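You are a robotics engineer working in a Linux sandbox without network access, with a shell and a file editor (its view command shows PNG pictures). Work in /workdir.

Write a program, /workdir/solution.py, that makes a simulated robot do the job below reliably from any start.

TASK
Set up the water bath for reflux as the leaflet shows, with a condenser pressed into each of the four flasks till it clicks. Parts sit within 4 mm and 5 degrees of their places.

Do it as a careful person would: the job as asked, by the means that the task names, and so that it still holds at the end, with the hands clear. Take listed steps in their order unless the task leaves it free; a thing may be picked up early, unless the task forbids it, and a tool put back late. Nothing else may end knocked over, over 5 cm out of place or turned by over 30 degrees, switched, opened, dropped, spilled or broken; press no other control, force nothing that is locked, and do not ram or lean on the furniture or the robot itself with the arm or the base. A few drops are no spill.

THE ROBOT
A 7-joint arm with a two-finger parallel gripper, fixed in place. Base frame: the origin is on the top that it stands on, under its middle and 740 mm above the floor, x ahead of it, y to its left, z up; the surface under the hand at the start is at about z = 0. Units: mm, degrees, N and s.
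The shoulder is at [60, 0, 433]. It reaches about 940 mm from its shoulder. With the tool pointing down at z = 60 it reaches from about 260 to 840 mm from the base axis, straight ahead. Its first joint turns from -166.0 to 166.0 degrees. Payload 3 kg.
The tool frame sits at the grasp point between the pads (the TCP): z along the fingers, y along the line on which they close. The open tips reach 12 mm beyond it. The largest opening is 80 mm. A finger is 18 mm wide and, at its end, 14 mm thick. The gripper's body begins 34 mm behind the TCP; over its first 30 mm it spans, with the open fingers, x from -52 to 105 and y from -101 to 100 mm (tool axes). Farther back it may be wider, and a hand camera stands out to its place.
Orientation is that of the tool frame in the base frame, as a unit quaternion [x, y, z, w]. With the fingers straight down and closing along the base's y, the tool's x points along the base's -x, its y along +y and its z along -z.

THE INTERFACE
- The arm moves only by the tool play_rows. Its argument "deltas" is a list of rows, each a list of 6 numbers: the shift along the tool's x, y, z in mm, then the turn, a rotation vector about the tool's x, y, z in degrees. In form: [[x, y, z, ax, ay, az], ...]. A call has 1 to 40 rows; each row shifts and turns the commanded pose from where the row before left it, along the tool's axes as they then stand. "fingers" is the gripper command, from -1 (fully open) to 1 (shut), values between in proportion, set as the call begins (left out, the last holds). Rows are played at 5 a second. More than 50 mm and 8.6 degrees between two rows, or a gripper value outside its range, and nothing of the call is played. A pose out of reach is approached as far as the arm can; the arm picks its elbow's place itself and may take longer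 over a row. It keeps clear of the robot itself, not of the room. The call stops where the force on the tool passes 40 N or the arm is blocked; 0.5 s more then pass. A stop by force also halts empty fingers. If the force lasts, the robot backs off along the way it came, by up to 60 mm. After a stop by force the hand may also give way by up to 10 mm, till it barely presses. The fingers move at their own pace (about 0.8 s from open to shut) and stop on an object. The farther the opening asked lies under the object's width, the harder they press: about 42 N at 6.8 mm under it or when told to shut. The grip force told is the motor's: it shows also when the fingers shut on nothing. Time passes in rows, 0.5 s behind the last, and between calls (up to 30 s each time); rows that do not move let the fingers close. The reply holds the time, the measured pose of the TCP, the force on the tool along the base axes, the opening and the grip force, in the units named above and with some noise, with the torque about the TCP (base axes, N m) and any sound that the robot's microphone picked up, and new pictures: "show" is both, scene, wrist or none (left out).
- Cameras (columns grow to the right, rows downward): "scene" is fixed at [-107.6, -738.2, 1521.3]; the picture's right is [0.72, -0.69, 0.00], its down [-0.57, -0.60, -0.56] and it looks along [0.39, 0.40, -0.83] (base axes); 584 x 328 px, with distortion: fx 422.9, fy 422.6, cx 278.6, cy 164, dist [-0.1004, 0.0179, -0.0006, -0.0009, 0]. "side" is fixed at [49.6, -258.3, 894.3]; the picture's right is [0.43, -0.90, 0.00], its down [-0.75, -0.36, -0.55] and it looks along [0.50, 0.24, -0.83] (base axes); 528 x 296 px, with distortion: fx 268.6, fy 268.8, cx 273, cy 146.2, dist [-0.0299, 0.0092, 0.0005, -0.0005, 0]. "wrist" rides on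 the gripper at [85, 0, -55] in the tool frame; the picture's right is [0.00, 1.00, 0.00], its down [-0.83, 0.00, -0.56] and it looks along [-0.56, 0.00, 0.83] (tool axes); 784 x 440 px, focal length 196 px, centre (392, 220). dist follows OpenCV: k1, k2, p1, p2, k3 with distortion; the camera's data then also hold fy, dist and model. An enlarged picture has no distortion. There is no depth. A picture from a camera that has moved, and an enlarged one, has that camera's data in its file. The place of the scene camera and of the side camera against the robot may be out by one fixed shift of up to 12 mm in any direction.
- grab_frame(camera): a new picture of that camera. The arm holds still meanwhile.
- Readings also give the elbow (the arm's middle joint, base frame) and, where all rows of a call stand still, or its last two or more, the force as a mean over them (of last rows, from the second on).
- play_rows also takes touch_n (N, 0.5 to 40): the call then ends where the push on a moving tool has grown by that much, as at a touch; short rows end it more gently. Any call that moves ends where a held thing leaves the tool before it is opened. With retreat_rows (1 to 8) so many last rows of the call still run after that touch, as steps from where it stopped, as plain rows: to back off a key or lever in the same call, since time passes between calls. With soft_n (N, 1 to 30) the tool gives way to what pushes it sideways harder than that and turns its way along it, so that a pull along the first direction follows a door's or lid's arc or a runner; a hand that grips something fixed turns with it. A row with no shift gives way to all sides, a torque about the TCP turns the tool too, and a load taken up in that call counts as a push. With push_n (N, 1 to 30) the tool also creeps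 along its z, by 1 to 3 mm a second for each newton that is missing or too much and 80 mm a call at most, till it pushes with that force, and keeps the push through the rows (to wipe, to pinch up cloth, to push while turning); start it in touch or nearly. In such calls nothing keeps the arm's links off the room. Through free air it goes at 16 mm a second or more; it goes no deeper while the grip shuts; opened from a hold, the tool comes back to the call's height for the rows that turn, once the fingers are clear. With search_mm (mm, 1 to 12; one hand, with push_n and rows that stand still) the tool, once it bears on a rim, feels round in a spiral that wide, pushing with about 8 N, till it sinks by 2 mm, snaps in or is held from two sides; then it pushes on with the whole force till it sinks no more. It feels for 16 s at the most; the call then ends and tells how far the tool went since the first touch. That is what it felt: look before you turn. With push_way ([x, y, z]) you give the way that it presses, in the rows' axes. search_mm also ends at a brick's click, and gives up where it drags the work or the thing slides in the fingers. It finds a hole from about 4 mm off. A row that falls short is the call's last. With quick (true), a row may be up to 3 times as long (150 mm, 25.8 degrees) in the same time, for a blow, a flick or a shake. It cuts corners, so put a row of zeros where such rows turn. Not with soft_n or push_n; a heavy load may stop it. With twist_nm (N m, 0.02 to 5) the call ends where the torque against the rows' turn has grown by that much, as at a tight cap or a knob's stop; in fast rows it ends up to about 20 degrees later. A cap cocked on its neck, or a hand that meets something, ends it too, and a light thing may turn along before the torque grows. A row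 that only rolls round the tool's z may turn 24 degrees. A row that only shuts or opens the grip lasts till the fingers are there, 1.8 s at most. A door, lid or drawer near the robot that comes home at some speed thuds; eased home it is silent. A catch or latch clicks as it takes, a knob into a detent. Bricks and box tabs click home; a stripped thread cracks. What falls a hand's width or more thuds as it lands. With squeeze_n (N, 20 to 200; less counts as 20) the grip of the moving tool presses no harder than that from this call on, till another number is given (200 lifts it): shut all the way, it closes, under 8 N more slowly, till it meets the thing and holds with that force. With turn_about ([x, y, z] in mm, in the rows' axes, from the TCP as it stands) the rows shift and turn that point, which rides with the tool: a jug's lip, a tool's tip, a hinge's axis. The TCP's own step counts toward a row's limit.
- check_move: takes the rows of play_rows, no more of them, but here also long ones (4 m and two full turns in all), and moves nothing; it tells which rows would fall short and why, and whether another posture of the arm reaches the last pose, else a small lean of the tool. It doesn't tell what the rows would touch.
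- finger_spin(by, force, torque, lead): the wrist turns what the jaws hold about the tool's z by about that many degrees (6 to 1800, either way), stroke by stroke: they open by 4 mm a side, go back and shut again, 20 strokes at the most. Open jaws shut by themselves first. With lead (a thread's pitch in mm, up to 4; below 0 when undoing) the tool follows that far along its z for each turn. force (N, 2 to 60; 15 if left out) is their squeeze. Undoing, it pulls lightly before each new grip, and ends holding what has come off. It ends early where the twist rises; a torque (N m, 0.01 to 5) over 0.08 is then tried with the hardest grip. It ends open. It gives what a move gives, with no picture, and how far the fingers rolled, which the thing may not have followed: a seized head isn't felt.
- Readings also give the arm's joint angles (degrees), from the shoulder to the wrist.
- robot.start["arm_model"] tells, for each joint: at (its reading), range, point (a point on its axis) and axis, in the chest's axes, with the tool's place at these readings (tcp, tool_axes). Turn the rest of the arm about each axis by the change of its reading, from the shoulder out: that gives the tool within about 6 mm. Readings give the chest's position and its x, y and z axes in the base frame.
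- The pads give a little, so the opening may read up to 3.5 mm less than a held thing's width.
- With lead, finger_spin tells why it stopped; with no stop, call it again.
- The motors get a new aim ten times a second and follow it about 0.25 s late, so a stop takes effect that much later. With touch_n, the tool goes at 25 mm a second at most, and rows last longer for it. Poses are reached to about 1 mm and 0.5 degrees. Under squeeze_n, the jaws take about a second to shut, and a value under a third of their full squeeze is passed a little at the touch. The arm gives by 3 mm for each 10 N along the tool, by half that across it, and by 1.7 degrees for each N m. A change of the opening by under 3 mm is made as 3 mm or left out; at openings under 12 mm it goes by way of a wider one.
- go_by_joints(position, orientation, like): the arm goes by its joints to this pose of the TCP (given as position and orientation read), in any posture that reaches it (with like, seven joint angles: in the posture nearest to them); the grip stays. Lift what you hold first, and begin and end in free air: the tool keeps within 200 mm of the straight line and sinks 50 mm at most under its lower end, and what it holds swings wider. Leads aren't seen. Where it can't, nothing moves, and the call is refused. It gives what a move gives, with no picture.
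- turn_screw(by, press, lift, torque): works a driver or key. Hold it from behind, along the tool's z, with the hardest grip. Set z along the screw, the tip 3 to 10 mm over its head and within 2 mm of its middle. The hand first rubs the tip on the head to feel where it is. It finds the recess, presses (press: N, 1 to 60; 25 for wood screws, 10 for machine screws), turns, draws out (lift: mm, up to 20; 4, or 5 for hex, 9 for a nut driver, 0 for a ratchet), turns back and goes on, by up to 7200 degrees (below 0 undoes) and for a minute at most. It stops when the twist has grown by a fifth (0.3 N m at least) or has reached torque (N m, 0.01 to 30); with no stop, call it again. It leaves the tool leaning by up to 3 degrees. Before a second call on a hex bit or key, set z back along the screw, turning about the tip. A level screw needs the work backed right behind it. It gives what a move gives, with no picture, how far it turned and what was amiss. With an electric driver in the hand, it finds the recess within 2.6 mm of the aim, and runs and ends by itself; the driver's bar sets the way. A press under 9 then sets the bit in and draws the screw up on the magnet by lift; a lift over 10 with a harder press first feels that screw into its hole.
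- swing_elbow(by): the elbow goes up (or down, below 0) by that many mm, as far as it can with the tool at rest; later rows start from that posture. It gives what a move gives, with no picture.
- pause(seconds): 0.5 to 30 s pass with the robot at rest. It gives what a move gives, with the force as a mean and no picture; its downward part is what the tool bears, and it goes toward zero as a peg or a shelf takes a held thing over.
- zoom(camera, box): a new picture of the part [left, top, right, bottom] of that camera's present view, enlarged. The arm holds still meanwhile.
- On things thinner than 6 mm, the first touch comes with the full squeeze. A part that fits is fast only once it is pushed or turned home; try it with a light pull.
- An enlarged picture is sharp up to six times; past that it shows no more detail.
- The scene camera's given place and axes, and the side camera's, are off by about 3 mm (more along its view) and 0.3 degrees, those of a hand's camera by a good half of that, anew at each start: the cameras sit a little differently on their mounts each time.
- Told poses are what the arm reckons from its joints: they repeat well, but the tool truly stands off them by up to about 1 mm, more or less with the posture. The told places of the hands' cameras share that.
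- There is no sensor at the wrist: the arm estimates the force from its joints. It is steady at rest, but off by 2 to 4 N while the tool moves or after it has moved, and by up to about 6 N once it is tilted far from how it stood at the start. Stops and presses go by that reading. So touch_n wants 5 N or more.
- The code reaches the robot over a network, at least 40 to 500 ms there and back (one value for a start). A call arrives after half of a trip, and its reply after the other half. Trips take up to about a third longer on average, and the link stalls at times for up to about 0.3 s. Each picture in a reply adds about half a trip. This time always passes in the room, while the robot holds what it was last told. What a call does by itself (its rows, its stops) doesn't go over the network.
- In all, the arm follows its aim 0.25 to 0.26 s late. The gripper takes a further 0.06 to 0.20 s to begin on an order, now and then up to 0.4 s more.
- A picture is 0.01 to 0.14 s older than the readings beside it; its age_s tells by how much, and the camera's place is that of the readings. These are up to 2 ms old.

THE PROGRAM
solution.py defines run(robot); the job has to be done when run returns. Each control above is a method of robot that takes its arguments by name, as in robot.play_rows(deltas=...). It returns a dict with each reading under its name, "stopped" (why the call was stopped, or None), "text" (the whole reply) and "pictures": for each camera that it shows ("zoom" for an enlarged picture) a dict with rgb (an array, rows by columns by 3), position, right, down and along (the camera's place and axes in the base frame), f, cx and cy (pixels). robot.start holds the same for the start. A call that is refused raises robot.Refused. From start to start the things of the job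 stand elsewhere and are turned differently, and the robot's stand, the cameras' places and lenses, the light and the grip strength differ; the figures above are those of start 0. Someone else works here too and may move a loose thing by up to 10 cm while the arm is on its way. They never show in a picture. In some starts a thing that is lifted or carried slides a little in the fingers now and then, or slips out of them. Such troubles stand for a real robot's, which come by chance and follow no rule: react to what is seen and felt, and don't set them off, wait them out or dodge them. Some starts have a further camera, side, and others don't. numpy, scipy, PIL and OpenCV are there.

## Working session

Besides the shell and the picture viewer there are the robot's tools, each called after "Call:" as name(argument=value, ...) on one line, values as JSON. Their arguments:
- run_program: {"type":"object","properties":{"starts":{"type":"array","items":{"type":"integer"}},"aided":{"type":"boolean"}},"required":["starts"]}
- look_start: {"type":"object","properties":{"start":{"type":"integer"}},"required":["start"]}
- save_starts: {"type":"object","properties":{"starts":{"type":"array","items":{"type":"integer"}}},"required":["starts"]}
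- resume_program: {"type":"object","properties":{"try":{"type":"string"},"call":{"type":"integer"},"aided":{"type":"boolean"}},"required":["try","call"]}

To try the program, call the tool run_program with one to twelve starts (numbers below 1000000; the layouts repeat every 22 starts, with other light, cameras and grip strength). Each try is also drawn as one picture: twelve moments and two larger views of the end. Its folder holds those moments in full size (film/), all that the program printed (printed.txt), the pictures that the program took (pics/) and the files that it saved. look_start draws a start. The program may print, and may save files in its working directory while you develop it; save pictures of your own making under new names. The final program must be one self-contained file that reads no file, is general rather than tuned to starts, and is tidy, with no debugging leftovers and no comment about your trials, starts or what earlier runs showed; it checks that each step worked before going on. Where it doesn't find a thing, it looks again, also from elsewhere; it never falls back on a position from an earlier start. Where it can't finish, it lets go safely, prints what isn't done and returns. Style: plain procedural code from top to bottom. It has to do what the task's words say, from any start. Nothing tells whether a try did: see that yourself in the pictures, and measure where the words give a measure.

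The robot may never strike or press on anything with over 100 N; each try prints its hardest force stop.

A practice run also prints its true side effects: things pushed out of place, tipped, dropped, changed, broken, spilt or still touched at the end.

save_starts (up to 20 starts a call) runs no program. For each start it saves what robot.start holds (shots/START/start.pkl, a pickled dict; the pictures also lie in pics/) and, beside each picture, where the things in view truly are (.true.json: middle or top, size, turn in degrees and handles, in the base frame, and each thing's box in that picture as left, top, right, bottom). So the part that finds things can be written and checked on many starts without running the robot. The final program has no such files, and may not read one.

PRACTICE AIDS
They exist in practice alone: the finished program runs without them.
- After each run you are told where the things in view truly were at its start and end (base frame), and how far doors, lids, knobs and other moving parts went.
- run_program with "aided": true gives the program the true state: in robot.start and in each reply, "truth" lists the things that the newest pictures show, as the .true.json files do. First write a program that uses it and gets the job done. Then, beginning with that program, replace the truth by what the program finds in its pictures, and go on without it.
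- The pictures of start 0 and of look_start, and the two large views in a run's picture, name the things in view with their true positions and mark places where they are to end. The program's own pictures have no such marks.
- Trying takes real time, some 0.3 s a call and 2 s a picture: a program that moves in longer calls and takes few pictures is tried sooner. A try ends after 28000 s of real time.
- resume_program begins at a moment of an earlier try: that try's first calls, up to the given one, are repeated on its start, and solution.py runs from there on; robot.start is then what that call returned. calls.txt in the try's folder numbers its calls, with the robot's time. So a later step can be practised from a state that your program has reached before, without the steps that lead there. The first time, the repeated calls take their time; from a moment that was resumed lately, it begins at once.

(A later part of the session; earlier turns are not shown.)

```bash
cd /workdir && cat dev/p6_job.py; cat dev/log.py
```

```text
# ---------------------------------------------------------------- moving one part

# For each kind: the height of its foot in the bath, the height over that at which it enters its
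# seat, how far the hand sways it there, and how far from its height and from upright it may end.
SEATING = {"rack": dict(foot=26, entry=78, sway=1.5, rise=3, lean=1.5),
           "flask": dict(foot=30, entry=8, sway=0, rise=2.5, lean=3.5),
           "cover": dict(foot=99, entry=5, sway=1.5, rise=1.5, lean=1),
           "ring": dict(foot=103.5, entry=4.5, sway=0, rise=2, lean=3.5),
           "thermometer": dict(foot=57, entry=52, sway=0, rise=5, lean=4.5),
           "condenser": dict(foot=114, entry=26, sway=0, rise=6, lean=3.5)}
MOUTH = 140.0                                # height of a flask's lip in the bath


def close_up(job, part):
    """An enlarged picture of a part."""
    return behind_others(job, snap(job, carry_points(part["place"], part_points(part["kind"]))), part)


def approach(job, part):
    """Brings the open hand over a part and looks at it from there. Returns the plan."""
    kind = part["kind"]
    for plan in plans(job["things"], part, part["home"]):
        note(job, "plan", grip=plan["grip"], cost=plan["cost"], want=plan["joints"])
        try:
            swing_to(job, plan["down"][0], plan["joints"])
        except Trouble as trouble:
            note(job, "refused", text=str(trouble))
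            continue
        if in_reach(job, plan["down"][1:] + [plan["start"]] + plan["across"]):
            break
    else:
        raise Trouble("it is out of reach")
    glide(job, plan["down"][1:], fingers=1 - HOLD[kind]["gap"] / 40)
    place, score, _ = locate(close_up(job, part), kind, part["place"])
    note(job, "hover", part, place=place, score=score)
    if score < 0.4 or apart(place, part["place"]) > 7:
        raise Trouble("it is not where it was")
    if kind not in ROUND:
        plan["grip"] = plan["grip"] + [wrap(yaw_of(place) - yaw_of(part["place"])), 0, 0, 0]
    part["place"] = place
    return plan


def is_held(job, part):
    return -5 < job["reply"]["finger_gap"] - HOLD[part["kind"]]["width"] < 4


def take(job, part, plan):
    """Grips a part. Returns its way to over its place in the bath."""
    pose = grip_poses(part["place"], [plan["grip"]])[0]
    glide(job, [raised(pose, STANDOFF), raised(pose, 35)], 100)
    pose[:3] += job["aim"][:3, 3] - job["tool"][:3, 3]
    if travel(job, [pose, pose], 25, touch_n=8) and job["pose"][2] > pose[2] + 3:
        raise Trouble("the hand has met something")
    part["hold"] = np.linalg.inv(job["tool"]) @ part["place"]
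    part["hold"][1, 3] -= (part["hold"] @ [0, 0, plan["grip"][2], 1])[1]
    set_jaws(job, 0)
    note(job, "grip", part, place=job["tool"] @ part["hold"])
    if not is_held(job, part):
        raise Trouble("the jaws have not closed on it")
    shift = np.r_[pose[:2] - plan["start"][:2], 0, pose[3] - plan["start"][3], 0]
    return [step + shift for step in plan["across"][:-2]] + plan["across"][-2:]


def look_in_hand(job, part):
    """Measures how a part sits in the hand."""
    part["place"] = job["tool"] @ part["hold"]
    jaws = level_frame(*(job["tool"] @ [0, 0, PAD, 1])[:3], job["pose"][3])
    place, score, _ = locate_held(close_up(job, part), part["kind"], part["place"], jaws)
    note(job, "hand", part, place=place, score=score)
    if score > 0.45:
        part["place"], part["hold"] = place, np.linalg.inv(job["tool"]) @ place


def sight(job, thing):
    """Where a part that is already in the bath appears to be from here."""
    slack = [1.5, 1.5, 0, 0, 0, 0 if thing["kind"] in ROUND else 0.5]
    place, score, shown = fit(close_up(job, thing), thing["kind"], thing["place"], slack, 4)
    note(job, "sight", thing, place=place, score=score, shown=shown)
    return place if score > 0.6 and shown > 0.2 else thing["place"]


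def moved_to(place, xy):
    return frame([*xy[:2], place[2, 3]], place[:3, :3])


def gates_of(job, part):
    """The goal of the part in the hand, and what it has to pass on its way down: each gate is
    a frame and the height over it at which the part enters."""
    kind, home = part["kind"], part["home"]
    goal, entry = home, SEATING[kind]["entry"]
    if kind in ROUND:
        base = things_of(job, "rack" if kind == "flask" else "cover", True)[0]
        goal = (sight(job, base) if kind in ("flask", "ring") else base["place"]) @ np.linalg.inv(base["home"]) @ home
    if kind in ("flask", "condenser"):
        goal = moved_to(home, (goal[:, 3] + home[:, 3]) / 2)
    gates = [] if kind == "condenser" else [(goal, entry)]
    if kind in ("ring", "condenser"):
        flask = min(things_of(job, "flask", True), key=lambda flask: apart(flask["home"], home))
        gates.insert(0, (moved_to(home, sight(job, flask)[:, 3]), MOUTH - home[2, 3]))
    return goal, gates


def pose_for(job, part, goal):
    """The pose at which the part in the hand stands upright at a goal."""
    now, pose = job["tool"] @ part["hold"], job["pose"].copy()
    pose[4] += np.degrees(np.arctan2(now[:3, 2] @ heading(pose[3]), now[2, 2]))
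    if part["kind"] not in ROUND:
        pose[3] += wrap(yaw_of(goal) - yaw_of(now), 180)
    pose[:3] += goal[:3, 3] - (tool_frame(pose) @ np.linalg.inv(job["aim"]) @ now)[:3, 3]
    return pose


def lower(job, part, gates, sway):
    """Lowers the part in the hand through its gates till it touches, circling by `sway` mm at
    each gate. Returns how far over the last gate's frame it has stopped."""
    pose = pose_for(job, part, gates[0][0])
    glide(job, [at_height(pose, job["pose"][2]), raised(pose, gates[0][1] + 10)], 60)
    for goal, entry in gates:
        pose = pose_for(job, part, goal)
        note(job, "entry", part, place=job["tool"] @ part["hold"], goal=goal)
        stopped = travel(job, [raised(pose, entry + 3)], 20, touch_n=6)
        if not stopped and sway:
            heights = np.arange(entry + 3, entry - 6, -0.25)
            spiral = [raised(pose, z) + np.r_[sway * heading(45.0 * i), 0, 0] for i, z in enumerate(heights)]
            stopped = travel(job, spiral + [raised(pose, entry - 6)])
            if not stopped and part["kind"] not in ROUND:
                look_in_hand(job, part)
                stopped = lean_of(part["place"]) > 2
        elif not stopped:
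            stopped = travel(job, [raised(pose, entry - 6)], 10, touch_n=6)
        if stopped:
            break
    else:
        stopped = entry > 12 and travel(job, [raised(pose, 6)], 20, touch_n=6)
        stopped = stopped or travel(job, [raised(pose, -8)], 8, touch_n=6)
    part["place"] = job["tool"] @ part["hold"]
    note(job, "down", part, place=part["place"], goal=goal, text=str(stopped), sway=sway, shoot=True)
    if not is_held(job, part):
        raise Trouble("it has slipped out")
    return part["place"][2, 3] - goal[2, 3]


def centre_flask(job, part, goal, free):
    """Lifts a condenser, with the flask that it has clicked into, to the pose `free` and sets it down at its goal."""
    glide(job, [free, free + np.r_[goal[:2, 3] - part["place"][:2, 3], 0, 0, 0]], 20)
    travel(job, [raised(job["pose"], -8)], 8, touch_n=6)
    part["place"] = goal
    note(job, "set", part, place=job["tool"] @ part["hold"], goal=goal, shoot=True)


def press_home(job, part, goal):
    """Presses a condenser down, step by step and without dragging its flask. Returns whether it has clicked."""
    start, rest, touched = job["pose"], job["reply"]["contact_force"][2], true_pose(job)
    for _ in range(24):
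        if job["clicks"] or job["reply"]["contact_force"][2] - rest > 32:
            break
        drift = (true_pose(job) - touched) * [0.8, 0.8, 0, 0, 0.8]
        stopped = travel(job, [raised(job["pose"] - drift, -1.2)] * 2)
        note(job, "press", part, place=job["tool"] @ part["hold"], goal=goal, clicks=job["clicks"], drift=drift)
        if stopped:
            break
    if job["clicks"]:
        part["clicked"] = True
        centre_flask(job, part, goal, raised(start, true_pose(job)[2] - touched[2] + 2.5))
    return job["clicks"] > 0


def seat(job, part):
    """Brings the part in the hand down into its place."""
    kind, hover = part["kind"], job["pose"][2]
    for attempt in range(5):
        job["clicks"] = 0
        look_in_hand(job, part)
        goal, gates = gates_of(job, part)
        short = lower(job, part, gates, SEATING[kind]["sway"] + 0.7 * attempt + 0.5 * (attempt > 0))
        if short < SEATING[kind]["rise"] + 0.4 * attempt and (kind != "condenser" or press_home(job, part, goal)):
            part.pop("slot", None)
            return
        glide(job, [at_height(job["pose"], hover)], 40)
    raise Trouble("it does not go into its place")


def carry(job, part, way, trail):
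    """Frees the part in the hand gently, lifts it and takes it across. Notes each waypoint reached in `trail`."""
    for i, pose in enumerate(way):
        if i == len(way) - 2 and part["kind"] not in ROUND:
            look_in_hand(job, part)
            if lean_of(part["place"]) > 4:
                raise Trouble("it hangs askew")
        if not np.allclose(pose, job["pose"]):
            glide(job, [pose], 40 if i < 3 else 130)
        trail.append(pose)


def put_back(job, part, trail, origin):
    """Takes the part in the hand back the way it came."""
    glide(job, [at_height(job["pose"], max(job["pose"][2], trail[-1][2]))] + trail[:1:-1], 100)
    look_in_hand(job, part)
    for sway in (0, 1.5, 2.5):
        if lower(job, part, [(origin, HOLD[part["kind"]]["free"] - 10)], sway) < 10:
            break
    part["place"] = origin


def let_go(job, part):
    set_jaws(job, HOLD[part["kind"]]["gap"])
    glide(job, [raised(job["pose"], STANDOFF)], 80)


def rise(job):
    """Takes the hand up to where it clears everything, by the joints if the arm cannot follow a line."""
    if job["pose"][2] < HIGH:
        points, solids = hand_points(job["reply"]["finger_gap"]), solids_of(job["things"])
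        ways = (way for way, _ in climb(job["pose"], job["joints"], points, solids) if way[-1][2] >= HIGH)
        way = next(ways, [at_height(job["pose"], HIGH)])
        if travel(job, way + way[-1:]):
            ahead = bearing(job["pose"])
            pose = np.r_[SHOULDER[:2] + np.clip(radius_of(job["pose"]), 400, 700) * heading(ahead)[:2], HIGH + 40, ahead, 0]
            swing_to(job, pose, postures(pose[None])[0][0])


def move_part(job, part):
    plan = approach(job, part)
    stood, trail = part["place"], []
    try:
        way = take(job, part, plan)
        if "clicked" in part:
            centre_flask(job, part, part["home"], raised(job["pose"], 2.5))
        else:
            carry(job, part, way, trail)
            seat(job, part)
    except Trouble as trouble:
        note(job, "TROUBLE", part, text=str(trouble), shoot=True, whole=True)
        if len(trail) > 1 and is_held(job, part) and "clicked" not in part:
            put_back(job, part, trail, moved_to(stood, stood[:2, 3] + (trail[1] - trail[0])[:2]))
        raise
    finally:
        let_go(job, part)


def inspect(job, part):
    """Checks that a part that has been let go sits in its place. Looks again from higher up before it doubts."""
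    kind, home = part["kind"], part["home"]
    guess = moved_to(home, part["place"][:, 3])
    for look in range(2):
        if look:
            glide(job, [raised(job["pose"], 40)], 80)
        part["place"] = guess
        place, score, _ = (locate if kind == "thermometer" else locate_leaning)(close_up(job, part), kind, guess)
        note(job, "after", part, place=place, score=score, goal=home)
        if score > 0.45:
            part["place"] = place
            low, upright = place[2, 3] - home[2, 3] < SEATING[kind]["rise"] + 1, lean_of(place) < SEATING[kind]["lean"]
            if low and upright and apart(place, home) < 3.7:
                part["place"] = level_frame(*place[:2, 3], home[2, 3], yaw_of(place))
                return
    raise Trouble("it does not sit in its place")


# ---------------------------------------------------------------- the job

STEPS = [("rack", 1), ("flask", 4), ("cover", 1), ("ring", 4), ("thermometer", 1), ("condenser", 4)]


def handiest(job, kind):
    parts = things_of(job, kind, False)
    if not parts:
        raise Trouble("none was found")
    return min(parts, key=lambda part: (part["failures"], abs(radius_of(part["place"][:3, 3]) - 520)))


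def install(job, kind, home):
    """Takes a waiting part of a kind to its place in the bath."""
    part = None
    for attempt in range(6):
        try:
            rise(job)
            if part is None or not in_bath(job, part["place"]):
                part = None
                look_round(job, 24 + 6 * (attempt % 3))
                look_at(job, handiest(job, kind)["place"][:3, 3] * [1, 1, 0])
                part = handiest(job, kind)
            part["home"] = home
            move_part(job, part)
            inspect(job, part)
            part["done"] = True
            return
        except Trouble as trouble:
            note(job, "TROUBLE", text=str(trouble))
            why = trouble
            if part:
                part["failures"] += 1
    raise Trouble(f"a {kind} is not in place: {why}")


def set_up(job):
    seats = sorted(SEATS, key=lambda seat: -radius_of(carry_points(job["bath"], [(*seat, 0)])[0]))
    for kind, count in STEPS:
        spots = seats if count == 4 else [PORT if kind == "thermometer" else (0, 0)]
        for spot in spots[len(things_of(job, kind, True)):]:
            install(job, kind, job["bath"] @ level_frame(*spot, SEATING[kind]["foot"]))


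def run(robot):
    first = robot.start["pictures"]["wrist"]
    job = {"robot": robot, "mount": np.eye(4), "bloom": 0.6, "white": white_of(first["rgb"]), "things": [], "clicks": 0}
    job["lens"] = develop(first, job["white"])
    heed(job, robot.start)
    job["pose"], job["aim"] = true_pose(job), job["tool"]
    try:
        glide(job, [at_height(job["pose"], HIGH)])
        find_bath(job)
        set_up(job)
    except Trouble as trouble:
        left = [(kind, count - len(things_of(job, kind, True))) for kind, count in STEPS]
        print(f"Stopped: {trouble}. Not in place:", ", ".join(f"{count} x {kind}" for kind, count in left if count))
    try:
        rise(job)
    except Trouble as trouble:
        print(f"The hand could not be raised clear: {trouble}")


# ---- development only
import pickle, time, traceback
NAMES = {'condenser': 'air condenser', 'cover': 'bath cover', 'thermometer': 'bath thermometer', 'ring': 'cover ring', 'rack': 'flask rack', 'flask': 'reflux flask', 'holder': 'condenser holder'}
LOG = []
OUT = open('log.txt', 'w')
STATE = None


class Spy:
    def __init__(self, robot):
        self.robot, self.start, self.Refused, self.truth, self.raw, self.n = robot, robot.start, robot.Refused, None, None, 0

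    def __getattr__(self, name):
        def call(**kw):
            r = getattr(self.robot, name)(**kw)
            self.n += 1
            if r.get('pictures'):
                self.truth = r.get('truth')
                self.raw = dict(list(r['pictures'].values())[0])
            if r.get('stopped') and 'as much as was asked' not in r['stopped']:
                print('   stop:', self.n, name, r['stopped'][:250], file=OUT)
            for line in r['text'].split('\n'):
                if 'sound' in line.lower() or 'heard' in line.lower():
                    print('   ', self.n, line[:150], file=OUT)
            return r
        return call


def note(job, label, part=None, shoot=False, whole=False, **info):
    spy = job['robot']
    if label == 'check' and info['text'] is None:
        return
    if shoot and (spy.truth or spy.start.get('truth')) is not None:
        p = part['place'] if 'place' not in info else info['place']
        snap(job, None if whole else carry_points(p, part_points(part['kind']) * [1.3, 1.3, 1] - [0, 0, 15]))
    else:
        shoot = False
    s = '%3d %4.0fs %s' % (spy.n, job['reply']['time'], label)
    truth = spy.truth['things'] if isinstance(spy.truth, dict) else spy.truth
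    if part is not None:
        s += ' ' + part['kind']
        top = SOLIDS[part['kind']][-1][5] / 2
        mid = (info.get('place', part['place']) @ [0, 0, top, 1])[:3]
        near = [t for t in truth or [] if t['name'] == NAMES[part['kind']]]
        if near and (shoot or label in ('hand', 'hover', 'after', 'sight', 'grip')):
            t = min(near, key=lambda t: np.linalg.norm(mid - t['centre']))
            s += ' true%s tilt%s err%s' % (np.round(t['centre']).astype(int).tolist(), t['tilt'], (mid - t['centre']).round(1).tolist())
            if part['kind'] not in ROUND:
                s += ' yawerr %.1f' % wrap(yaw_of(info.get('place', part['place'])) - t['yaw'], 180)
        if 'place' in info:
            s += ' lean %.1f' % lean_of(info['place'])
            if label in ('hand', 'hover', 'after', 'sight'):
                s += ' moved%s' % (mid - (part['place'] @ [0, 0, top, 1])[:3]).round(1).tolist()
        if 'goal' in info:
            s += ' togoal%s' % (info['place'][:3, 3] - info['goal'][:3, 3]).round(1).tolist()
        if label in ('grip', 'down', 'press', 'entry', 'set', 'TROUBLE'):
            s += ' gap %.1f F%s lag%s' % (job['reply']['finger_gap'], np.round(job['reply']['contact_force'], 0).tolist(), (job['tool'][:3, 3] - job['aim'][:3, 3]).round(1).tolist())
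    elif label == 'stock':
        s += ' ' + ' '.join('%s%d' % (k[:2], len(things_of(job, k, False))) for k in LOOSE)
    elif 'place' in info:
        s += ' %s %.2f' % (info['place'][:3, 3].round(1).tolist(), yaw_of(info['place']))
    for k, v in info.items():
        if k not in ('place', 'goal', 'centre', 'half', 'height') and v is not None:
            s += ' %s=%s' % (k, ('TOUCH' if 'as much as was asked' in v else v) if isinstance(v, str) else np.round(np.asarray(v, float), 2 if np.size(v) < 4 else 0).tolist())
    print(s, file=OUT, flush=True)
    if label == 'TROUBLE' and part is None:
        print(s[:110])
    raw = dict(spy.raw or {})
    if label in ('hover', 'hand', 'after', 'stock', 'sight') or shoot:
        raw['rgb'] = cv2.imencode('.png', raw['rgb'][..., ::-1])[1]
    else:
        raw = None
    LOG.append(dict({k: v for k, v in info.items() if k not in ("mount", "bloom")}, label=label, n=spy.n, raw=raw, truth=truth, part=part and dict(part), things=[dict(t) for t in job['things']], reply={k: v for k, v in job['reply'].items() if k != 'pictures'},
                    **{k: job[k] for k in ('tool', 'aim', 'pose', 'mount', 'bloom', 'white', 'joints')}))


plain_run = run


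def run(robot):
    try:
        if STATE:
            job = dict(pickle.loads(bytes.fromhex(STATE)), robot=Spy(robot), clicks=0)
            job['robot'].n = job['n']
            job['lens']['hidden'] = np.zeros((440, 784), np.uint8)
            heed(job, robot.start)
            set_up(job)
            rise(job)
        else:
            plain_run(Spy(robot))
    except Exception:
        print(traceback.format_exc())
    pickle.dump(LOG, open('log.pkl', 'wb'))
```

```bash
cd /workdir; ls runs | tail -40; cat dev/r5.py; cat dev/q4.py
```

```text
013_start5
014_start22
014_start23
014_start32
014_start33
014_start35
014_start40
015_start22
015_start33
015_start35
015_start40
016_start33
016_start45
016_start46
016_start47
016_start48
016_start49
016_start50
016_start51
016_start52
016_start53
016_start54
016_start58
017_start48
018_start51
019_start44
019_start46
019_start47
019_start48
019_start56
019_start59
019_start60
019_start61
019_start62
019_start63
019_start64
019_start65
020_start60
021_start60
022_start56
exec(open('/workdir/dev/vt.py').read())
from collections import defaultdict
S=defaultdict(list)
for d in sorted(glob.glob('/workdir/runs/'+sys.argv[1])):
    for e in logs(d.split('/')[-1]):
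        if e['label'] in('after','hover','hand','sight') :
            k=e['part']['kind']; t=nearest(e,k,e['place'])
            err=middle(k,e['place'])-t['centre'] if t else np.full(3,np.nan)
            if e['label']=='hover' and np.linalg.norm(err)>20: continue
            S[e['label'],k].append((e['score'],e['shown'],np.hypot(*err[:2]),abs(err[2]),d[-11:],e['n']))
for k in sorted(S):
    a=np.array([x[:4] for x in S[k]]); lo=sorted(S[k])[:3]; w=max(S[k],key=lambda x:x[2])
    print('%-6s %-11s n=%3d score med %.2f low %s | exy med %.1f max %.1f(%s:%d) ez max %.1f'%(*k,len(a),np.median(a[:,0]),' '.join('%.2f(%s:%d)'%(x[0],x[4][-2:],x[5]) for x in lo),np.nanmedian(a[:,2]),np.nanmax(a[:,2]),w[4][-2:],w[5],np.nanmax(a[:,3])))
exec(open('/workdir/dev/q1.py').read())
def free_follow(j,way):
    lo,hi=JOINT_LOW.copy(),JOINT_HIGH.copy()
    JOINT_LOW[:] = [-166,-100,-166,4,-166,-35,-211]; JOINT_HIGH[:]=[166,100,166,176,166,181,121]
    J=[j]
    for q in along(way,12,4):
        J.append(solve_joints(J[-1][None],tool_frame(q[None]),8)[0][0])
    JOINT_LOW[:]=lo; JOINT_HIGH[:]=hi
    return np.array(J)
for n in map(int,sys.argv[1:]):
    bath,th=world(n); out=f'{n}:'
    seats=sorted(SEATS,key=lambda s:-radius_of((bath@level_frame(*s,0))[:3,3]))
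    for kind,goals in (('rack',[(0,0,26)]),('flask',[(*s,30) for s in seats]),('cover',[(0,0,99)]),('ring',[(*s,103.5) for s in seats]),('thermometer',[(*PORT,57)]),('condenser',[(*s,114) for s in seats])):
        for g in goals:
            c=[t for t in th if t['kind']==kind and not t['set']]
            if not c: continue
            part=min(c,key=lambda t:abs(radius_of(t['place'][:3,3])-520)); goal=bath@level_frame(*g)
            t=time.time(); p=next(plans(th,part,goal),None); t=time.time()-t
            if p is None: out+=f' {kind[:2]}:NONE({t:.0f}s)'
            else:
                J=free_follow(p['joints'],p['down']+[p['start']]+p['across'])
                e=np.linalg.norm(p['across'][1][:2]-p['start'][:2]); flip=np.abs(J[np.abs(J[:,5])<15,4]).max(initial=0)
                if J[:,3].max()>165 or e>0 or flip>20 or t>5 or np.abs(J[:,2]).max()>50:
                    out+=f" {kind[:2]}:r{radius_of(p['start']):.0f} c{p['cost']:.0f} y{p['grip'][0]-bearing(p['start']):.0f}>{p['across'][-1][3]-bearing(p['across'][-1]):.0f} t{p['grip'][1]:.0f} e{e:.0f} J4={J[:,3].max():.0f} fl{flip:.0f} J3={np.abs(J[:,2]).max():.0f}({t:.0f}s);"
            part['place']=goal; part['set']=True
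    print(out,flush=True)
```

```bash
cd /workdir && cat summary.txt | cut -c1-260 | head -60; for n in 56 60 63; do echo "== $n"; grep -n -i -B3 -A6 "TROUBLE" runs/019_start$n/log.txt | cut -c1-200 | head -40; done
```

```text
===== 0 [438.2, 208.2, 343.7] [0.0, 1.0, 0.0, 0.0] [7.0, -13.7, 22.0, 146.9, 7.1, 46.1, 23.5] [-0.2, -0.1, 433.0]
   scene [-107.6 -738.2 1521.3] [ 0.3896  0.4042 -0.8275] 422.9 (328, 584, 3) [-0.1004  0.0179 -0.0006 -0.0009  0.    ]
   wrist [353.6 209.  398.2] [ 5.629e-01 -3.000e-04 -8.265e-01] 195.8 (440, 784, 3) None
   side [  49.6 -258.3  894.3] [ 0.498   0.236  -0.8344] 268.6 (296, 528, 3) [-0.0299  0.0092  0.0005 -0.0005  0.    ]
      air condenser [((698, 191, 124), 157), ((744, 171, 124), 157), ((790, 151, 124), 157), ((836, 132, 124), 157)] [30.0, 30.0, 176.0]
      bath cover [((273, -43, 18), -2)] [214.0, 198.0, 36.0]
      bath thermometer [((886, 110, 101), 157)] [18.0, 18.0, 181.0]
      cover ring [((451, -82, 12), 177), ((552, -105, 12), 172), ((671, -117, 12), -178), ((798, -98, 12), 171)] [78.0, 78.0, 23.0]
      flask rack [((269, 175, 36), -2)] [192.0, 176.0, 72.0]
      leaflet [((496, 390, 133), 0)] [420.0, 193.0, 265.0]
      reflux flask [((705, 6, 55), -179), ((794, 8, 55), 169), ((904, -85, 55), -173), ((920, 4, 55), 175)] [64.0, 64.0, 110.0]
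===== 1 [78.5, 411.9, 342.1] [0.0, 1.0, 0.0, 0.0] [66.4, -17.0, 21.5, 150.3, 8.6, 45.9, 81.0] [0.0, 0.1, 433.1]
   scene [1361.4  468.6  981.5] [-0.7417 -0.0745 -0.6666] 422.9 (328, 584, 3) [-0.1004  0.0179 -0.0006 -0.0009  0.    ]
   wrist [ -6.  411.3 396.8] [ 5.616e-01  2.000e-04 -8.274e-01] 195.8 (440, 784, 3) None
   side [ 215.9 -242.7  806.5] [ 0.1853  0.6195 -0.7628] 277.8 (296, 528, 3) [-0.0299  0.0092  0.0005 -0.0005  0.    ]
      air condenser [((280, 625, 124), -155), ((325, 645, 124), -155), ((371, 666, 124), -155), ((416, 687, 124), -155)] [30.0, 30.0, 176.0]
      bath cover [((239, 156, 18), 47)] [214.0, 198.0, 36.0]
      bath thermometer [((466, 710, 101), -155)] [18.0, 18.0, 181.0]
      cover ring [((404, 248, 12), -141), ((464, 327, 12), -135), ((570, 401, 12), -134), ((638, 483, 12), -144)] [78.0, 78.0, 23.0]
      flask rack [((56, 318, 36), 51)] [192.0, 176.0, 72.0]
      leaflet [((86, 673, 133), 43)] [420.0, 193.0, 265.0]
      reflux flask [((456, 473, 55), -108), ((515, 586, 55), -99), ((614, 661, 55), -140), ((724, 564, 55), -145)] [64.0, 64.0, 110.0]
===== 2 [470.3, 249.6, 284.6] [0.001, 1.0, 0.0, 0.0] [31.0, 2.0, 0.4, 140.6, 0.0, 37.5, 31.4] [0.1, 0.1, 433.0]
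   scene [  53.6 -301.5  894.4] [ 0.4868  0.2751 -0.8291] 304.5 (328, 584, 3) [-0.1004  0.0179 -0.0006 -0.0009  0.    ]
   wrist [384.4 250.1 339.2] [ 5.622e-01 -8.000e-04 -8.270e-01] 195.8 (440, 784, 3) None
   side [1179.8 -519.6 1164.1] [-0.4679  0.401  -0.7875] 386.7 (296, 528, 3) [-0.0299  0.0092  0.0005 -0.0005  0.    ]
      air condenser [((692, 162, 124), -161), ((739, 178, 124), -161), ((787, 195, 124), -161), ((834, 211, 124), -161)] [30.0, 30.0, 176.0]
      bath cover [((267, -39, 18), 6)] [214.0, 198.0, 36.0]
      bath thermometer [((886, 230, 101), -161)] [18.0, 18.0, 181.0]
      cover ring [((447, -116, 12), -178), ((565, -100, 12), -177), ((676, -85, 12), -160), ((813, -104, 12), -164)] [78.0, 78.0, 23.0]
      flask rack [((308, 192, 36), 0)] [192.0, 176.0, 72.0]
      leaflet [((475, 415, 133), -2)] [420.0, 193.0, 265.0]
      reflux flask [((695, 24, 55), -179), ((782, 34, 55), 166), ((923, -109, 55), 168), ((928, 15, 55), -177)] [64.0, 64.0, 110.0]
===== 3 [521.5, 164.7, 381.8] [0.001, 1.0, 0.0, 0.0] [17.2, -6.4, 2.4, 133.8, 0.4, 52.7, 19.5] [0.0, -0.0, 433.2]
   scene [  24.  -309.7  872. ] [ 0.5096  0.2814 -0.8131] 310.2 (328, 584, 3) [-0.1004  0.0179 -0.0006 -0.0009  0.    ]
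   wrist [435.7 164.5 436.7] [ 0.5608 -0.0009 -0.828 ] 195.8 (440, 784, 3) None
   side [1385.5 -716.3  827. ] [-0.6274  0.5711 -0.5293] 392.9 (296, 528, 3) [-0.0299  0.0092  0.0005 -0.0005  0.    ]
      air condenser [((727, 176, 124), 177), ((777, 174, 124), 177), ((827, 171, 124), 177), ((877, 169, 124), 177)] [30.0, 30.0, 176.0]
      bath cover [((259, -41, 18), -3)] [214.0, 198.0, 36.0]
      bath thermometer [((932, 166, 101), 177)] [18.0, 18.0, 181.0]
      cover ring [((439, -84, 12), 156), ((562, -108, 12), -165), ((676, -67, 12), -169), ((804, -107, 12), -177)] [78.0, 78.0, 23.0]
      flask rack [((257, 181, 36), -8)] [192.0, 176.0, 72.0]
      leaflet [((456, 398, 133), -1)] [420.0, 193.0, 265.0]
      reflux flask [((691, 66, 55), -155), ((795, 18, 55), -164), ((887, 39, 55), -179), ((921, -84, 55), -165)] [64.0, 64.0, 110.0]
===== 4 [232.1, -325.1, 329.0] [0.0, 1.0, 0.0, 0.0] [-61.8, -22.5, -0.3, 158.8, -0.1, 43.7, -62.0] [0.0, 0.0, 433.0]
   scene [1164.9 -624.   705.9] [-0.6405  0.4459 -0.6253] 343.8 (328, 584, 3) [-0.1004  0.0179 -0.0006 -0.0009  0.    ]
   wrist [ 147.5 -324.7  383.6] [ 5.622e-01  8.000e-04 -8.270e-01] 195.8 (440, 784, 3) None
   side [1701.2 -942.4 1122.4] [-0.6846  0.4394 -0.5816] 392.9 (296, 528, 3) [-0.0299  0.0092  0.0005 -0.0005  0.    ]
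      air condenser [((696, -61, 124), -175), ((746, -57, 124), -175), ((795, -52, 124), -175), ((845, -48, 124), -175)] [30.0, 30.0, 176.0]
      bath cover [((216, -252, 18), -2)] [214.0, 198.0, 36.0]
      bath thermometer [((900, -43, 101), -175)] [18.0, 18.0, 181.0]
      cover ring [((437, -296, 12), 155), ((571, -271, 12), -176), ((681, -311, 12), -173), ((793, -309, 12), 176)] [78.0, 78.0, 23.0]
      flask rack [((308, -34, 36), 1)] [192.0, 176.0, 72.0]
      reflux flask [((676, -176, 55), 170), ((783, -164, 55), -169), ((892, -295, 55), -159), ((900, -184, 55), -177)] [64.0, 64.0, 110.0]
===== 5 [484.6, 103.2, 345.8] [0.001, 1.0, 0.0, 0.0] [12.1, -12.0, 1.6, 145.8, 0.5, 46.2, 13.4] [0.1, -0.1, 433.0]
   scene [1054.1 -341.9  879.9] [-0.5407  0.3139 -0.7805] 309.4 (328, 584, 3) [-0.1004  0.0179 -0.0006 -0.0009  0.    ]
   wrist [399.1 102.4 400.3] [ 5.612e-01  2.000e-04 -8.277e-01] 195.8 (440, 784, 3) None
   side [  48.7 -372.7  879.6] [ 0.4726  0.3523 -0.8078] 287.0 (296, 528, 3) [-0.0299  0.0092  0.0005 -0.0005  0.    ]
      air condenser [((668, 197, 124), 161), ((715, 180, 124), 161), ((762, 164, 124), 161), ((810, 148, 124), 161)] [30.0, 30.0, 176.0]
      bath cover [((236, -30, 18), 0)] [214.0, 198.0, 36.0]
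== 56
62-178  325s sight rack true[510, 81, 62] tilt0 err[-0.3, 1.0, 0.0] yawerr 0.3 lean 0.0 moved[-0.0, 2.3, 0.0] score=0.8 shown=0.26
63-179  329s entry flask lean 0.3 togoal[0.3, -0.3, 18.1] gap 27.5 F[-0.0, -0.0, -2.0] lag[0.1, -0.3, -0.4]
64-181  331s down flask true[466, 39, 85] tilt0 err[-0.1, -3.4, 13.9] lean 0.3 togoal[-0.2, -1.1, 13.9] gap 27.5 F[-1.0, -0.0, 0.0] lag[0.0, 0.0, 0.0] text=TOUCH sway=3.3
65:183  334s TROUBLE flask true[466, 40, 169] tilt0 err[-0.1, -4.4, -70.1] gap 27.5 F[-1.0, -1.0, -2.0] lag[0.0, 1.6, -0.2] text=it does not go into its place
66-185  343s hand flask true[917, -89, 57] tilt0 err[-3.8, 0.5, 6.3] lean 0.2 moved[-0.2, 0.1, -7.5] score=0.6
67-186  346s entry flask lean 0.1 togoal[0.7, -0.6, 10.2] gap 27.5 F[-1.0, 0.0, -2.0] lag[0.9, 1.2, 1.6]
68-188  347s down flask true[918, -90, 55] tilt0 err[-2.9, 0.3, 6.0] lean 0.2 togoal[0.7, 0.4, 6.0] gap 27.5 F[-1.0, -1.0, -1.0] lag[0.0, 0.0, 0.0] text=TOUCH sway=0.0
69:190  351s TROUBLE text=it does not go into its place
70-194  356s stock ho1 ra0 co1 fl1 ri4
71-194  356s plan grip=[-3.0, 23.0, 93.0, 5.0] cost=43.34 want=[-7.0, 53.0, 1.0, 51.0, 1.0, 54.0, -4.0]
72-198  363s hover flask true[918, -90, 55] tilt0 err[-0.6, 0.6, 0.0] lean 0.0 moved[0.3, 0.8, 0.0] score=0.91
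73-201  369s grip flask true[918, -90, 55] tilt0 err[-0.6, 0.3, -0.1] lean 0.0 gap 27.8 F[-1.0, -2.0, 0.0] lag[-0.1, -0.4, 0.1]
74-207  380s hand flask true[465, 36, 179] tilt0 err[0.1, -0.4, -0.7] lean 0.3 moved[-0.2, -0.1, -0.5] score=0.84
75-208  380s sight rack true[510, 81, 62] tilt0 err[-0.2, 0.9, 0.0] yawerr 0.2 lean 0.0 moved[0.0, 2.2, 0.0] score=0.93 shown=0.23
== 60
44-152  283s grip flask true[921, 6, 55] tilt0 err[-0.8, -0.5, 0.1] lean 0.0 gap 27.9 F[0.0, 0.0, 0.0] lag[-0.0, -0.1, 0.6]
45-   stop: 155 play_rows stopped in row 7: the held thing left the tool; the commanded pose is now the measured one
46-    155 heard: thud
47:156  288s TROUBLE flask true[921, -122, 24] tilt100 err[-0.9, 127.4, 31.0] gap 0.0 F[-0.0, 0.0, -0.0] lag[0.0, 0.0, 0.0] text=stopped in row 7: the held thing left the tool; the commanded pose is n
48:158  292s TROUBLE text=stopped in row 7: the held thing left the tool; the commanded pose is now the measured one
49-162  297s stock ho1 ra0 co1 fl0 ri4
50:162  297s TROUBLE text=none was found
51-165  304s stock ho1 ra0 co1 fl0 ri4
52-168  310s stock ho1 ra0 co1 fl0 ri4
53-171  316s stock ho1 ra0 co1 fl0 ri4
54-174  322s stock ho1 ra0 co1 fl0 ri4
55-177  328s stock ho1 ra0 co1 fl0 ri4
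56-180  335s stock ho1 ra0 co1 fl0 ri4
57-183  340s stock ho1 ra0 co1 fl0 ri4
58-186  347s stock ho1 ra0 co1 fl0 ri4
59-189  354s stock ho1 ra0 co1 fl0 ri4
60:189  354s TROUBLE text=none was found
61-192  359s stock ho1 ra0 co1 fl0 ri4
62-195  366s stock ho1 ra0 co1 fl0 ri4
63-198  372s stock ho1 ra0 co1 fl0 ri4
64-201  378s stock ho1 ra0 co1 fl0 ri4
65-204  384s stock ho1 ra0 co1 fl0 ri4
66-207  390s stock ho1 ra0 co1 fl0 ri4
67-210  397s stock ho1 ra0 co1 fl0 ri4
68-213  404s stock ho1 ra0 co1 fl0 ri4
69-216  412s stock ho1 ra0 co1 fl0 ri4
70:216  412s TROUBLE text=none was found
71-219  417s stock ho1 ra0 co1 fl0 ri4
72-222  423s stock ho1 ra0 co1 fl0 ri4
73-225  428s stock ho1 ra0 co1 fl0 ri4
74-228  434s stock ho1 ra0 co1 fl0 ri4
75-231  438s stock ho1 ra0 co1 fl0 ri4
76-234  445s stock ho1 ra0 co1 fl0 ri4
77-237  450s stock ho1 ra0 co1 fl0 ri4
78-240  457s stock ho1 ra0 co1 fl0 ri4
79-243  464s stock ho1 ra0 co1 fl0 ri4
80:243  464s TROUBLE text=none was found
81-246  468s stock ho1 ra0 co1 fl0 ri4
82-249  474s stock ho1 ra0 co1 fl0 ri4
83-252  480s stock ho1 ra0 co1 fl0 ri4
== 63
41-139  246s stock ho1 ra0 co1 fl1 ri4
42-139  246s plan grip=[5.0, 23.0, 93.0, 5.0] cost=38.66 want=[1.0, 51.0, 1.0, 53.0, 1.0, 53.0, -4.0]
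43-143  253s hover flask true[968, 63, 55] tilt0 err[-42.0, -37.0, 0.0] lean 0.0 moved[7.9, 0.6, 0.0] score=0.12
44:143  253s TROUBLE text=it is not where it was
45-147  259s stock ho1 ra0 co1 fl1 ri4
46:147  259s TROUBLE text=it is out of reach
47-150  265s stock ho1 ra0 co1 fl1 ri4
48:150  265s TROUBLE text=it is out of reach
49-153  271s stock ho1 ra0 co1 fl1 ri4
50:153  271s TROUBLE text=it is out of reach
51-156  276s stock ho1 ra0 co1 fl1 ri4
52:156  276s TROUBLE text=it is out of reach
53-159  281s stock ho1 ra0 co1 fl1 ri4
54:159  281s TROUBLE text=it is out of reach
```

```bash
cd /workdir && cat dev/vt.py; cat dev/q1.py; grep -H "TROUBLE text" runs/01[4-9]*/log.txt | cut -c1-150 | awk '{k=$1; sub(/:.*/,"",k); t=$0; sub(/.*text=/,"",t); key=k" "substr(t,1,50); c[key]++} END{for(k in c) print k, c[k]}' | sort
```

```text
import json,glob,pickle,sys
exec(open('/workdir/dev/p1_base.py').read()); exec(open('/workdir/dev/p2_vision.py').read()); exec(open('/workdir/dev/p3_arm.py').read()); exec(open('/workdir/dev/p3b_plan.py').read())
np.set_printoptions(precision=2,suppress=True,linewidth=180)
def raw(f):
    c=json.load(open(f[:-4]+'.json')); c['rgb']=cv2.imread(f)[...,::-1].copy(); return c
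def pic(f,gap=80,mount=np.eye(4),bloom=0.7):
    d=f.rsplit('/',1)[0]
    p=develop(raw(f),white_of(raw(d+'/000_wrist.png')['rgb']),mount,bloom); hide_hand(p,gap); p['file']=f; return p
def draw(p,kind,place,crop=True,size=360,span=1.2,mask=False):
    im=cv2.imread(p['file']) if 'file' in p else p['bgr'].copy()
    if mask: im[p['hidden']>0]//=2
    e=find_edges(p,kind,place,span)
    if e is None: return np.zeros((size,size,3),np.uint8)
    px=project(p,carry_points(place,e['points']))[0]
    lo,hi=px.min(0),px.max(0); c=(lo+hi)/2; h=(hi-lo).max()*0.6+6; s=size/(2*h)
    M=np.array([[s,0,size/2-s*c[0]],[0,s,size/2-s*c[1]]])
    im=cv2.warpAffine(im,M,(size,size),flags=cv2.INTER_CUBIC)
    ok=agreement(p,place,e)
    for q,o in zip(px,ok):
        u=(M@[q[0],q[1],1]*16).astype(int); cv2.circle(im,(int(u[0]),int(u[1])),20,(0,255,0) if o>.5 else (0,0,255),-1,cv2.LINE_AA,4)
    return im
def grid(ims,cols):
    ims=list(ims)
    while len(ims)%cols: ims.append(ims[0]*0)
    return np.vstack([np.hstack(ims[i:i+cols]) for i in range(0,len(ims),cols)])
def label(im,t):
    cv2.putText(im,t,(3,13),0,0.45,(0,255,255),1,cv2.LINE_AA); return im
def logs(d): return pickle.load(open(f'/workdir/runs/{d}/log.pkl','rb'))
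def lpic(e):
    r=dict(e['raw']); bgr=cv2.imdecode(r['rgb'],1); r['rgb']=bgr[...,::-1]
    p=develop(r,e['white'],e['mount'],e['bloom']); hide_hand(p,e['reply']['finger_gap']); p['bgr']=bgr; return p
NAMES = {'condenser': 'air condenser', 'cover': 'bath cover', 'thermometer': 'bath thermometer', 'ring': 'cover ring', 'rack': 'flask rack', 'flask': 'reflux flask'}
def truths(e): 
    t=e['truth']; return (t['things'] if isinstance(t,dict) else t) or []
def middle(kind,place): return (place@[0,0,SOLIDS[kind][-1][5]/2,1])[:3]
def nearest(e,kind,place):
    c=[t for t in truths(e) if t['name']==NAMES[kind]]
    return min(c,key=lambda t:np.linalg.norm(middle(kind,place)-t['centre'])) if c else None
def others(e): return solids_of([t for t in e['things'] if t['kind']!='leaflet' and not (t['kind']==e['part']['kind'] and np.allclose(t['place'],e['part']['place']))])
__name__='x'
exec(open('/workdir/dev/c1.py').read())
exec(open('/workdir/dev/p3_arm.py').read()); exec(open('/workdir/dev/p3b_plan.py').read())
BATH={1:(304,417,45),18:(304,417,45),4:(510,-119,0),20:(510,-119,0),14:(510,-19,0),15:(510,131,0),11:(170,-540,90),13:(170,-540,90),17:(290,-474,135)}
def world(n):
    T=truth(n); b=BATH.get(n,(510,81,0)); bath=level_frame(b[0],b[1],0,b[2])
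    th=[{'kind':'bath','place':bath},{'kind':'leaflet','place':bath}]
    for k,q,yw in T:
        if k=='holder': continue
        th.append({'kind':k,'place':level_frame(q[0],q[1],{'condenser':36,'thermometer':10}.get(k,0),yw),'set':False})
        if k=='thermometer': th.append({'kind':'holder','place':level_frame(q[0],q[1],0,yw+180)@level_frame(-100,0,0)})
    return bath,th
for n in map(int,sys.argv[1:]) if 'q1' in sys.argv[0] else ():
    bath,th=world(n); out=f'{n}:'
    seats=sorted(SEATS,key=lambda s:-radius_of((bath@level_frame(*s,0))[:3,3]))
    for kind,goals in (('rack',[(0,0,26)]),('flask',[(*s,30) for s in seats]),('cover',[(0,0,99)]),('ring',[(*s,103.5) for s in seats]),('thermometer',[(*PORT,57)]),('condenser',[(*s,114) for s in seats])):
        for g in goals:
            c=[t for t in th if t['kind']==kind and not t['set']]
            if not c: continue
            part=min(c,key=lambda t:abs(radius_of(t['place'][:3,3])-520)); goal=bath@level_frame(*g)
            t=time.time(); p=next(plans(th,part,goal),None); t=time.time()-t
            if p is None: out+=f' {kind[:2]}:NONE({t:.0f}s)'
            elif abs(p['grip'][1])>0 or t>4 or len(p['across'])>4: out+=f" {kind[:2]}:c{p['cost']:.0f} y{p['grip'][0]-bearing(p['start']):.0f} t{p['grip'][1]:.0f} h{p['grip'][2]:.0f}/{p['grip'][3]:.0f} z{p['across'][-2][2]:.0f}{'A' if len(p['across'])>4 else ''}{'D' if len(p['down'])>2 else ''}q{p['joints'][[1,2,4]].round().astype(int).tolist()}({t:.0f}s)"
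            else: out+=' '+kind[:2]
            part['place']=goal; part['set']=True
    print(out,flush=True)
runs/014_start22/log.txt it does not go into its place 4
runs/014_start23/log.txt it does not go into its place 2
runs/014_start23/log.txt it is not where it was 1
runs/014_start23/log.txt it is out of reach 4
runs/014_start32/log.txt it does not go into its place 1
runs/014_start32/log.txt it is not where it was 1
runs/014_start32/log.txt none was found 2
runs/014_start33/log.txt it does not go into its place 1
runs/014_start33/log.txt none was found 3
runs/014_start35/log.txt it does not go into its place 1
runs/014_start35/log.txt none was found 3
runs/014_start40/log.txt it is not where it was 4
runs/015_start22/log.txt TOUCH 1
runs/015_start22/log.txt it does not sit in its place 6
runs/015_start22/log.txt it is not where it was 1
runs/015_start33/log.txt it is out of reach 6
runs/015_start35/log.txt it is not where it was 1
runs/015_start35/log.txt stopped in row 3: the held thing left the tool; th 1
runs/015_start40/log.txt it does not sit in its place 1
runs/015_start40/log.txt it is not where it was 6
runs/016_start33/log.txt it is not where it was 1
runs/016_start46/log.txt stopped in row 11: the held thing left the tool; t 1
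runs/016_start47/log.txt the arm fell short 6
runs/016_start48/log.txt none was found 3
runs/016_start48/log.txt stopped in row 10: the held thing left the tool; t 1
runs/016_start48/log.txt stopped in row 14: the held thing left the tool; t 2
runs/016_start49/log.txt it is not where it was 1
runs/016_start50/log.txt it does not sit in its place 2
runs/016_start52/log.txt it is not where it was 1
runs/016_start54/log.txt it is not where it was 1
runs/016_start58/log.txt it is not where it was 1
runs/019_start48/log.txt stopped in row 3: the held thing left the tool; th 1
runs/019_start56/log.txt it does not go into its place 1
runs/019_start60/log.txt none was found 5
runs/019_start60/log.txt stopped in row 7: the held thing left the tool; th 1
runs/019_start63/log.txt it is not where it was 1
runs/019_start63/log.txt it is out of reach 5
```

```bash
cd /workdir && grep -H -B1 "not where it was" runs/01[4-9]*/log.txt | grep hover | cut -c1-170; grep -H -B2 "held thing left" runs/01[4-9]*/log.txt | grep -E "TROUBLE [a-z]+ true" | cut -c1-150
```

```text
runs/014_start23/log.txt-170  242s hover flask true[709, 672, 55] tilt0 err[-85.7, -5.9, 0.0] lean 0.0 moved[8.0, 5.3, 0.0] score=0.08 shown=0.82
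runs/014_start32/log.txt- 44   86s hover rack true[237, 202, 36] tilt0 err[63.5, -10.9, 0.0] yawerr -0.3 lean 0.0 moved[3.1, -1.1, 0.0] score=0.08 shown=1.0
runs/014_start40/log.txt-293  428s hover condenser true[372, 598, 124] tilt0 err[4.0, -5.8, 0.0] lean 0.0 moved[0.0, 0.0, 0.0] score=0.0 shown=0.0
runs/014_start40/log.txt-303  439s hover condenser true[372, 598, 124] tilt0 err[4.0, -5.8, 0.0] lean 0.0 moved[0.0, 0.0, 0.0] score=0.0 shown=0.0
runs/014_start40/log.txt-313  451s hover condenser true[372, 598, 124] tilt0 err[4.0, -5.8, 0.0] lean 0.0 moved[0.0, 0.0, 0.0] score=0.0 shown=0.0
runs/014_start40/log.txt-323  462s hover condenser true[372, 598, 124] tilt0 err[4.0, -5.8, 0.0] lean 0.0 moved[0.0, 0.0, 0.0] score=0.0 shown=0.0
runs/015_start22/log.txt- 59  105s hover flask true[681, 59, 55] tilt0 err[28.6, -61.8, 0.0] lean 0.0 moved[3.0, -9.6, 0.0] score=0.23 shown=1.0
runs/015_start35/log.txt-167  321s hover cover true[322, -770, 18] tilt0 err[-51.1, -28.1, -0.0] yawerr 1.1 lean 0.0 moved[-3.2, -1.3, -0.0] score=0.04 shown=0.92
runs/015_start40/log.txt-108  174s hover flask true[599, 596, 55] tilt0 err[30.3, 51.3, 0.0] lean 0.0 moved[0.7, -1.4, 0.0] score=0.17 shown=1.0
runs/015_start40/log.txt-310  472s hover thermometer true[251, 471, 148] tilt0 err[4.0, 3.5, 5.2] lean 2.3 moved[4.0, 6.3, -0.3] score=0.83 shown=1.0
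runs/015_start40/log.txt-315  476s hover thermometer true[251, 471, 148] tilt0 err[3.9, 3.5, 5.2] lean 2.3 moved[3.9, 6.3, -0.3] score=0.82 shown=1.0
runs/015_start40/log.txt-320  481s hover thermometer true[251, 471, 148] tilt0 err[4.0, 3.5, 5.2] lean 2.3 moved[4.0, 6.3, -0.3] score=0.83 shown=1.0
runs/015_start40/log.txt-325  485s hover thermometer true[251, 471, 148] tilt0 err[4.0, 3.4, 5.2] lean 2.3 moved[4.0, 6.2, -0.3] score=0.83 shown=1.0
runs/015_start40/log.txt-330  489s hover thermometer true[251, 471, 148] tilt0 err[3.7, 3.7, 5.2] lean 2.3 moved[3.7, 6.5, -0.3] score=0.83 shown=1.0
runs/016_start33/log.txt-108  200s hover flask true[182, -335, 55] tilt0 err[-31.3, 68.2, 0.0] lean 0.0 moved[-8.9, 3.2, 0.0] score=0.09 shown=0.95
runs/016_start49/log.txt-203  380s hover ring true[609, -89, 12] tilt0 err[57.0, -33.4, -0.5] lean 0.0 moved[3.4, -5.4, 0.0] score=0.07 shown=0.92
runs/016_start52/log.txt- 91  203s hover flask true[706, 121, 55] tilt0 err[78.5, -12.3, 0.0] lean 0.0 moved[4.3, 1.8, 0.0] score=0.15 shown=1.0
runs/016_start54/log.txt- 62  137s hover flask true[680, 73, 55] tilt0 err[15.4, -73.0, 0.0] lean 0.0 moved[3.9, -7.8, 0.0] score=0.07 shown=1.0
runs/016_start58/log.txt- 91  175s hover flask true[725, -87, 55] tilt0 err[58.6, -15.8, 0.0] lean 0.0 moved[6.1, -5.1, 0.0] score=0.14 shown=0.96
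runs/019_start63/log.txt-143  253s hover flask true[968, 63, 55] tilt0 err[-42.0, -37.0, 0.0] lean 0.0 moved[7.9, 0.6, 0.0] score=0.12
runs/015_start35/log.txt: 41   78s TROUBLE rack true[51, -820, 36] tilt0 err[-0.4, -2.4, -0.0] yawerr -0.1 gap 0.0 F[-1.0, 0.0, 1.0] lag[0.0, 0.0, 0.0
runs/016_start46/log.txt: 62  112s TROUBLE rack true[301, 249, 40] tilt1 err[8.5, -57.0, -4.0] yawerr 3.9 gap 0.0 F[-0.0, 1.0, 1.0] lag[0.0, 0.0, 0.0]
runs/016_start48/log.txt: 44   76s TROUBLE rack true[294, 39, 41] tilt1 err[14.9, -74.6, -5.0] yawerr 22.3 gap 0.0 F[-2.0, 0.0, -0.0] lag[0.0, 0.0, 0.
runs/016_start48/log.txt: 60  111s TROUBLE rack true[299, 53, 40] tilt2 err[-6.1, -17.2, -4.0] yawerr -10.9 gap 0.0 F[0.0, 0.0, 2.0] lag[0.0, 0.0, 0.0
runs/016_start48/log.txt: 76  143s TROUBLE rack true[485, -41, 108] tilt112 err[-188.1, 91.0, -72.0] yawerr 18.2 gap 0.0 F[-0.0, 1.0, 0.0] lag[0.0, 0.
runs/019_start48/log.txt:178  301s TROUBLE cover true[216, -254, 18] tilt0 err[0.4, 0.8, 0.0] yawerr 0.5 gap 0.0 F[-1.0, 1.0, 2.0] lag[0.0, 0.0, 0.0] 
runs/019_start60/log.txt:156  288s TROUBLE flask true[921, -122, 24] tilt100 err[-0.9, 127.4, 31.0] gap 0.0 F[-0.0, 0.0, -0.0] lag[0.0, 0.0, 0.0] text
```

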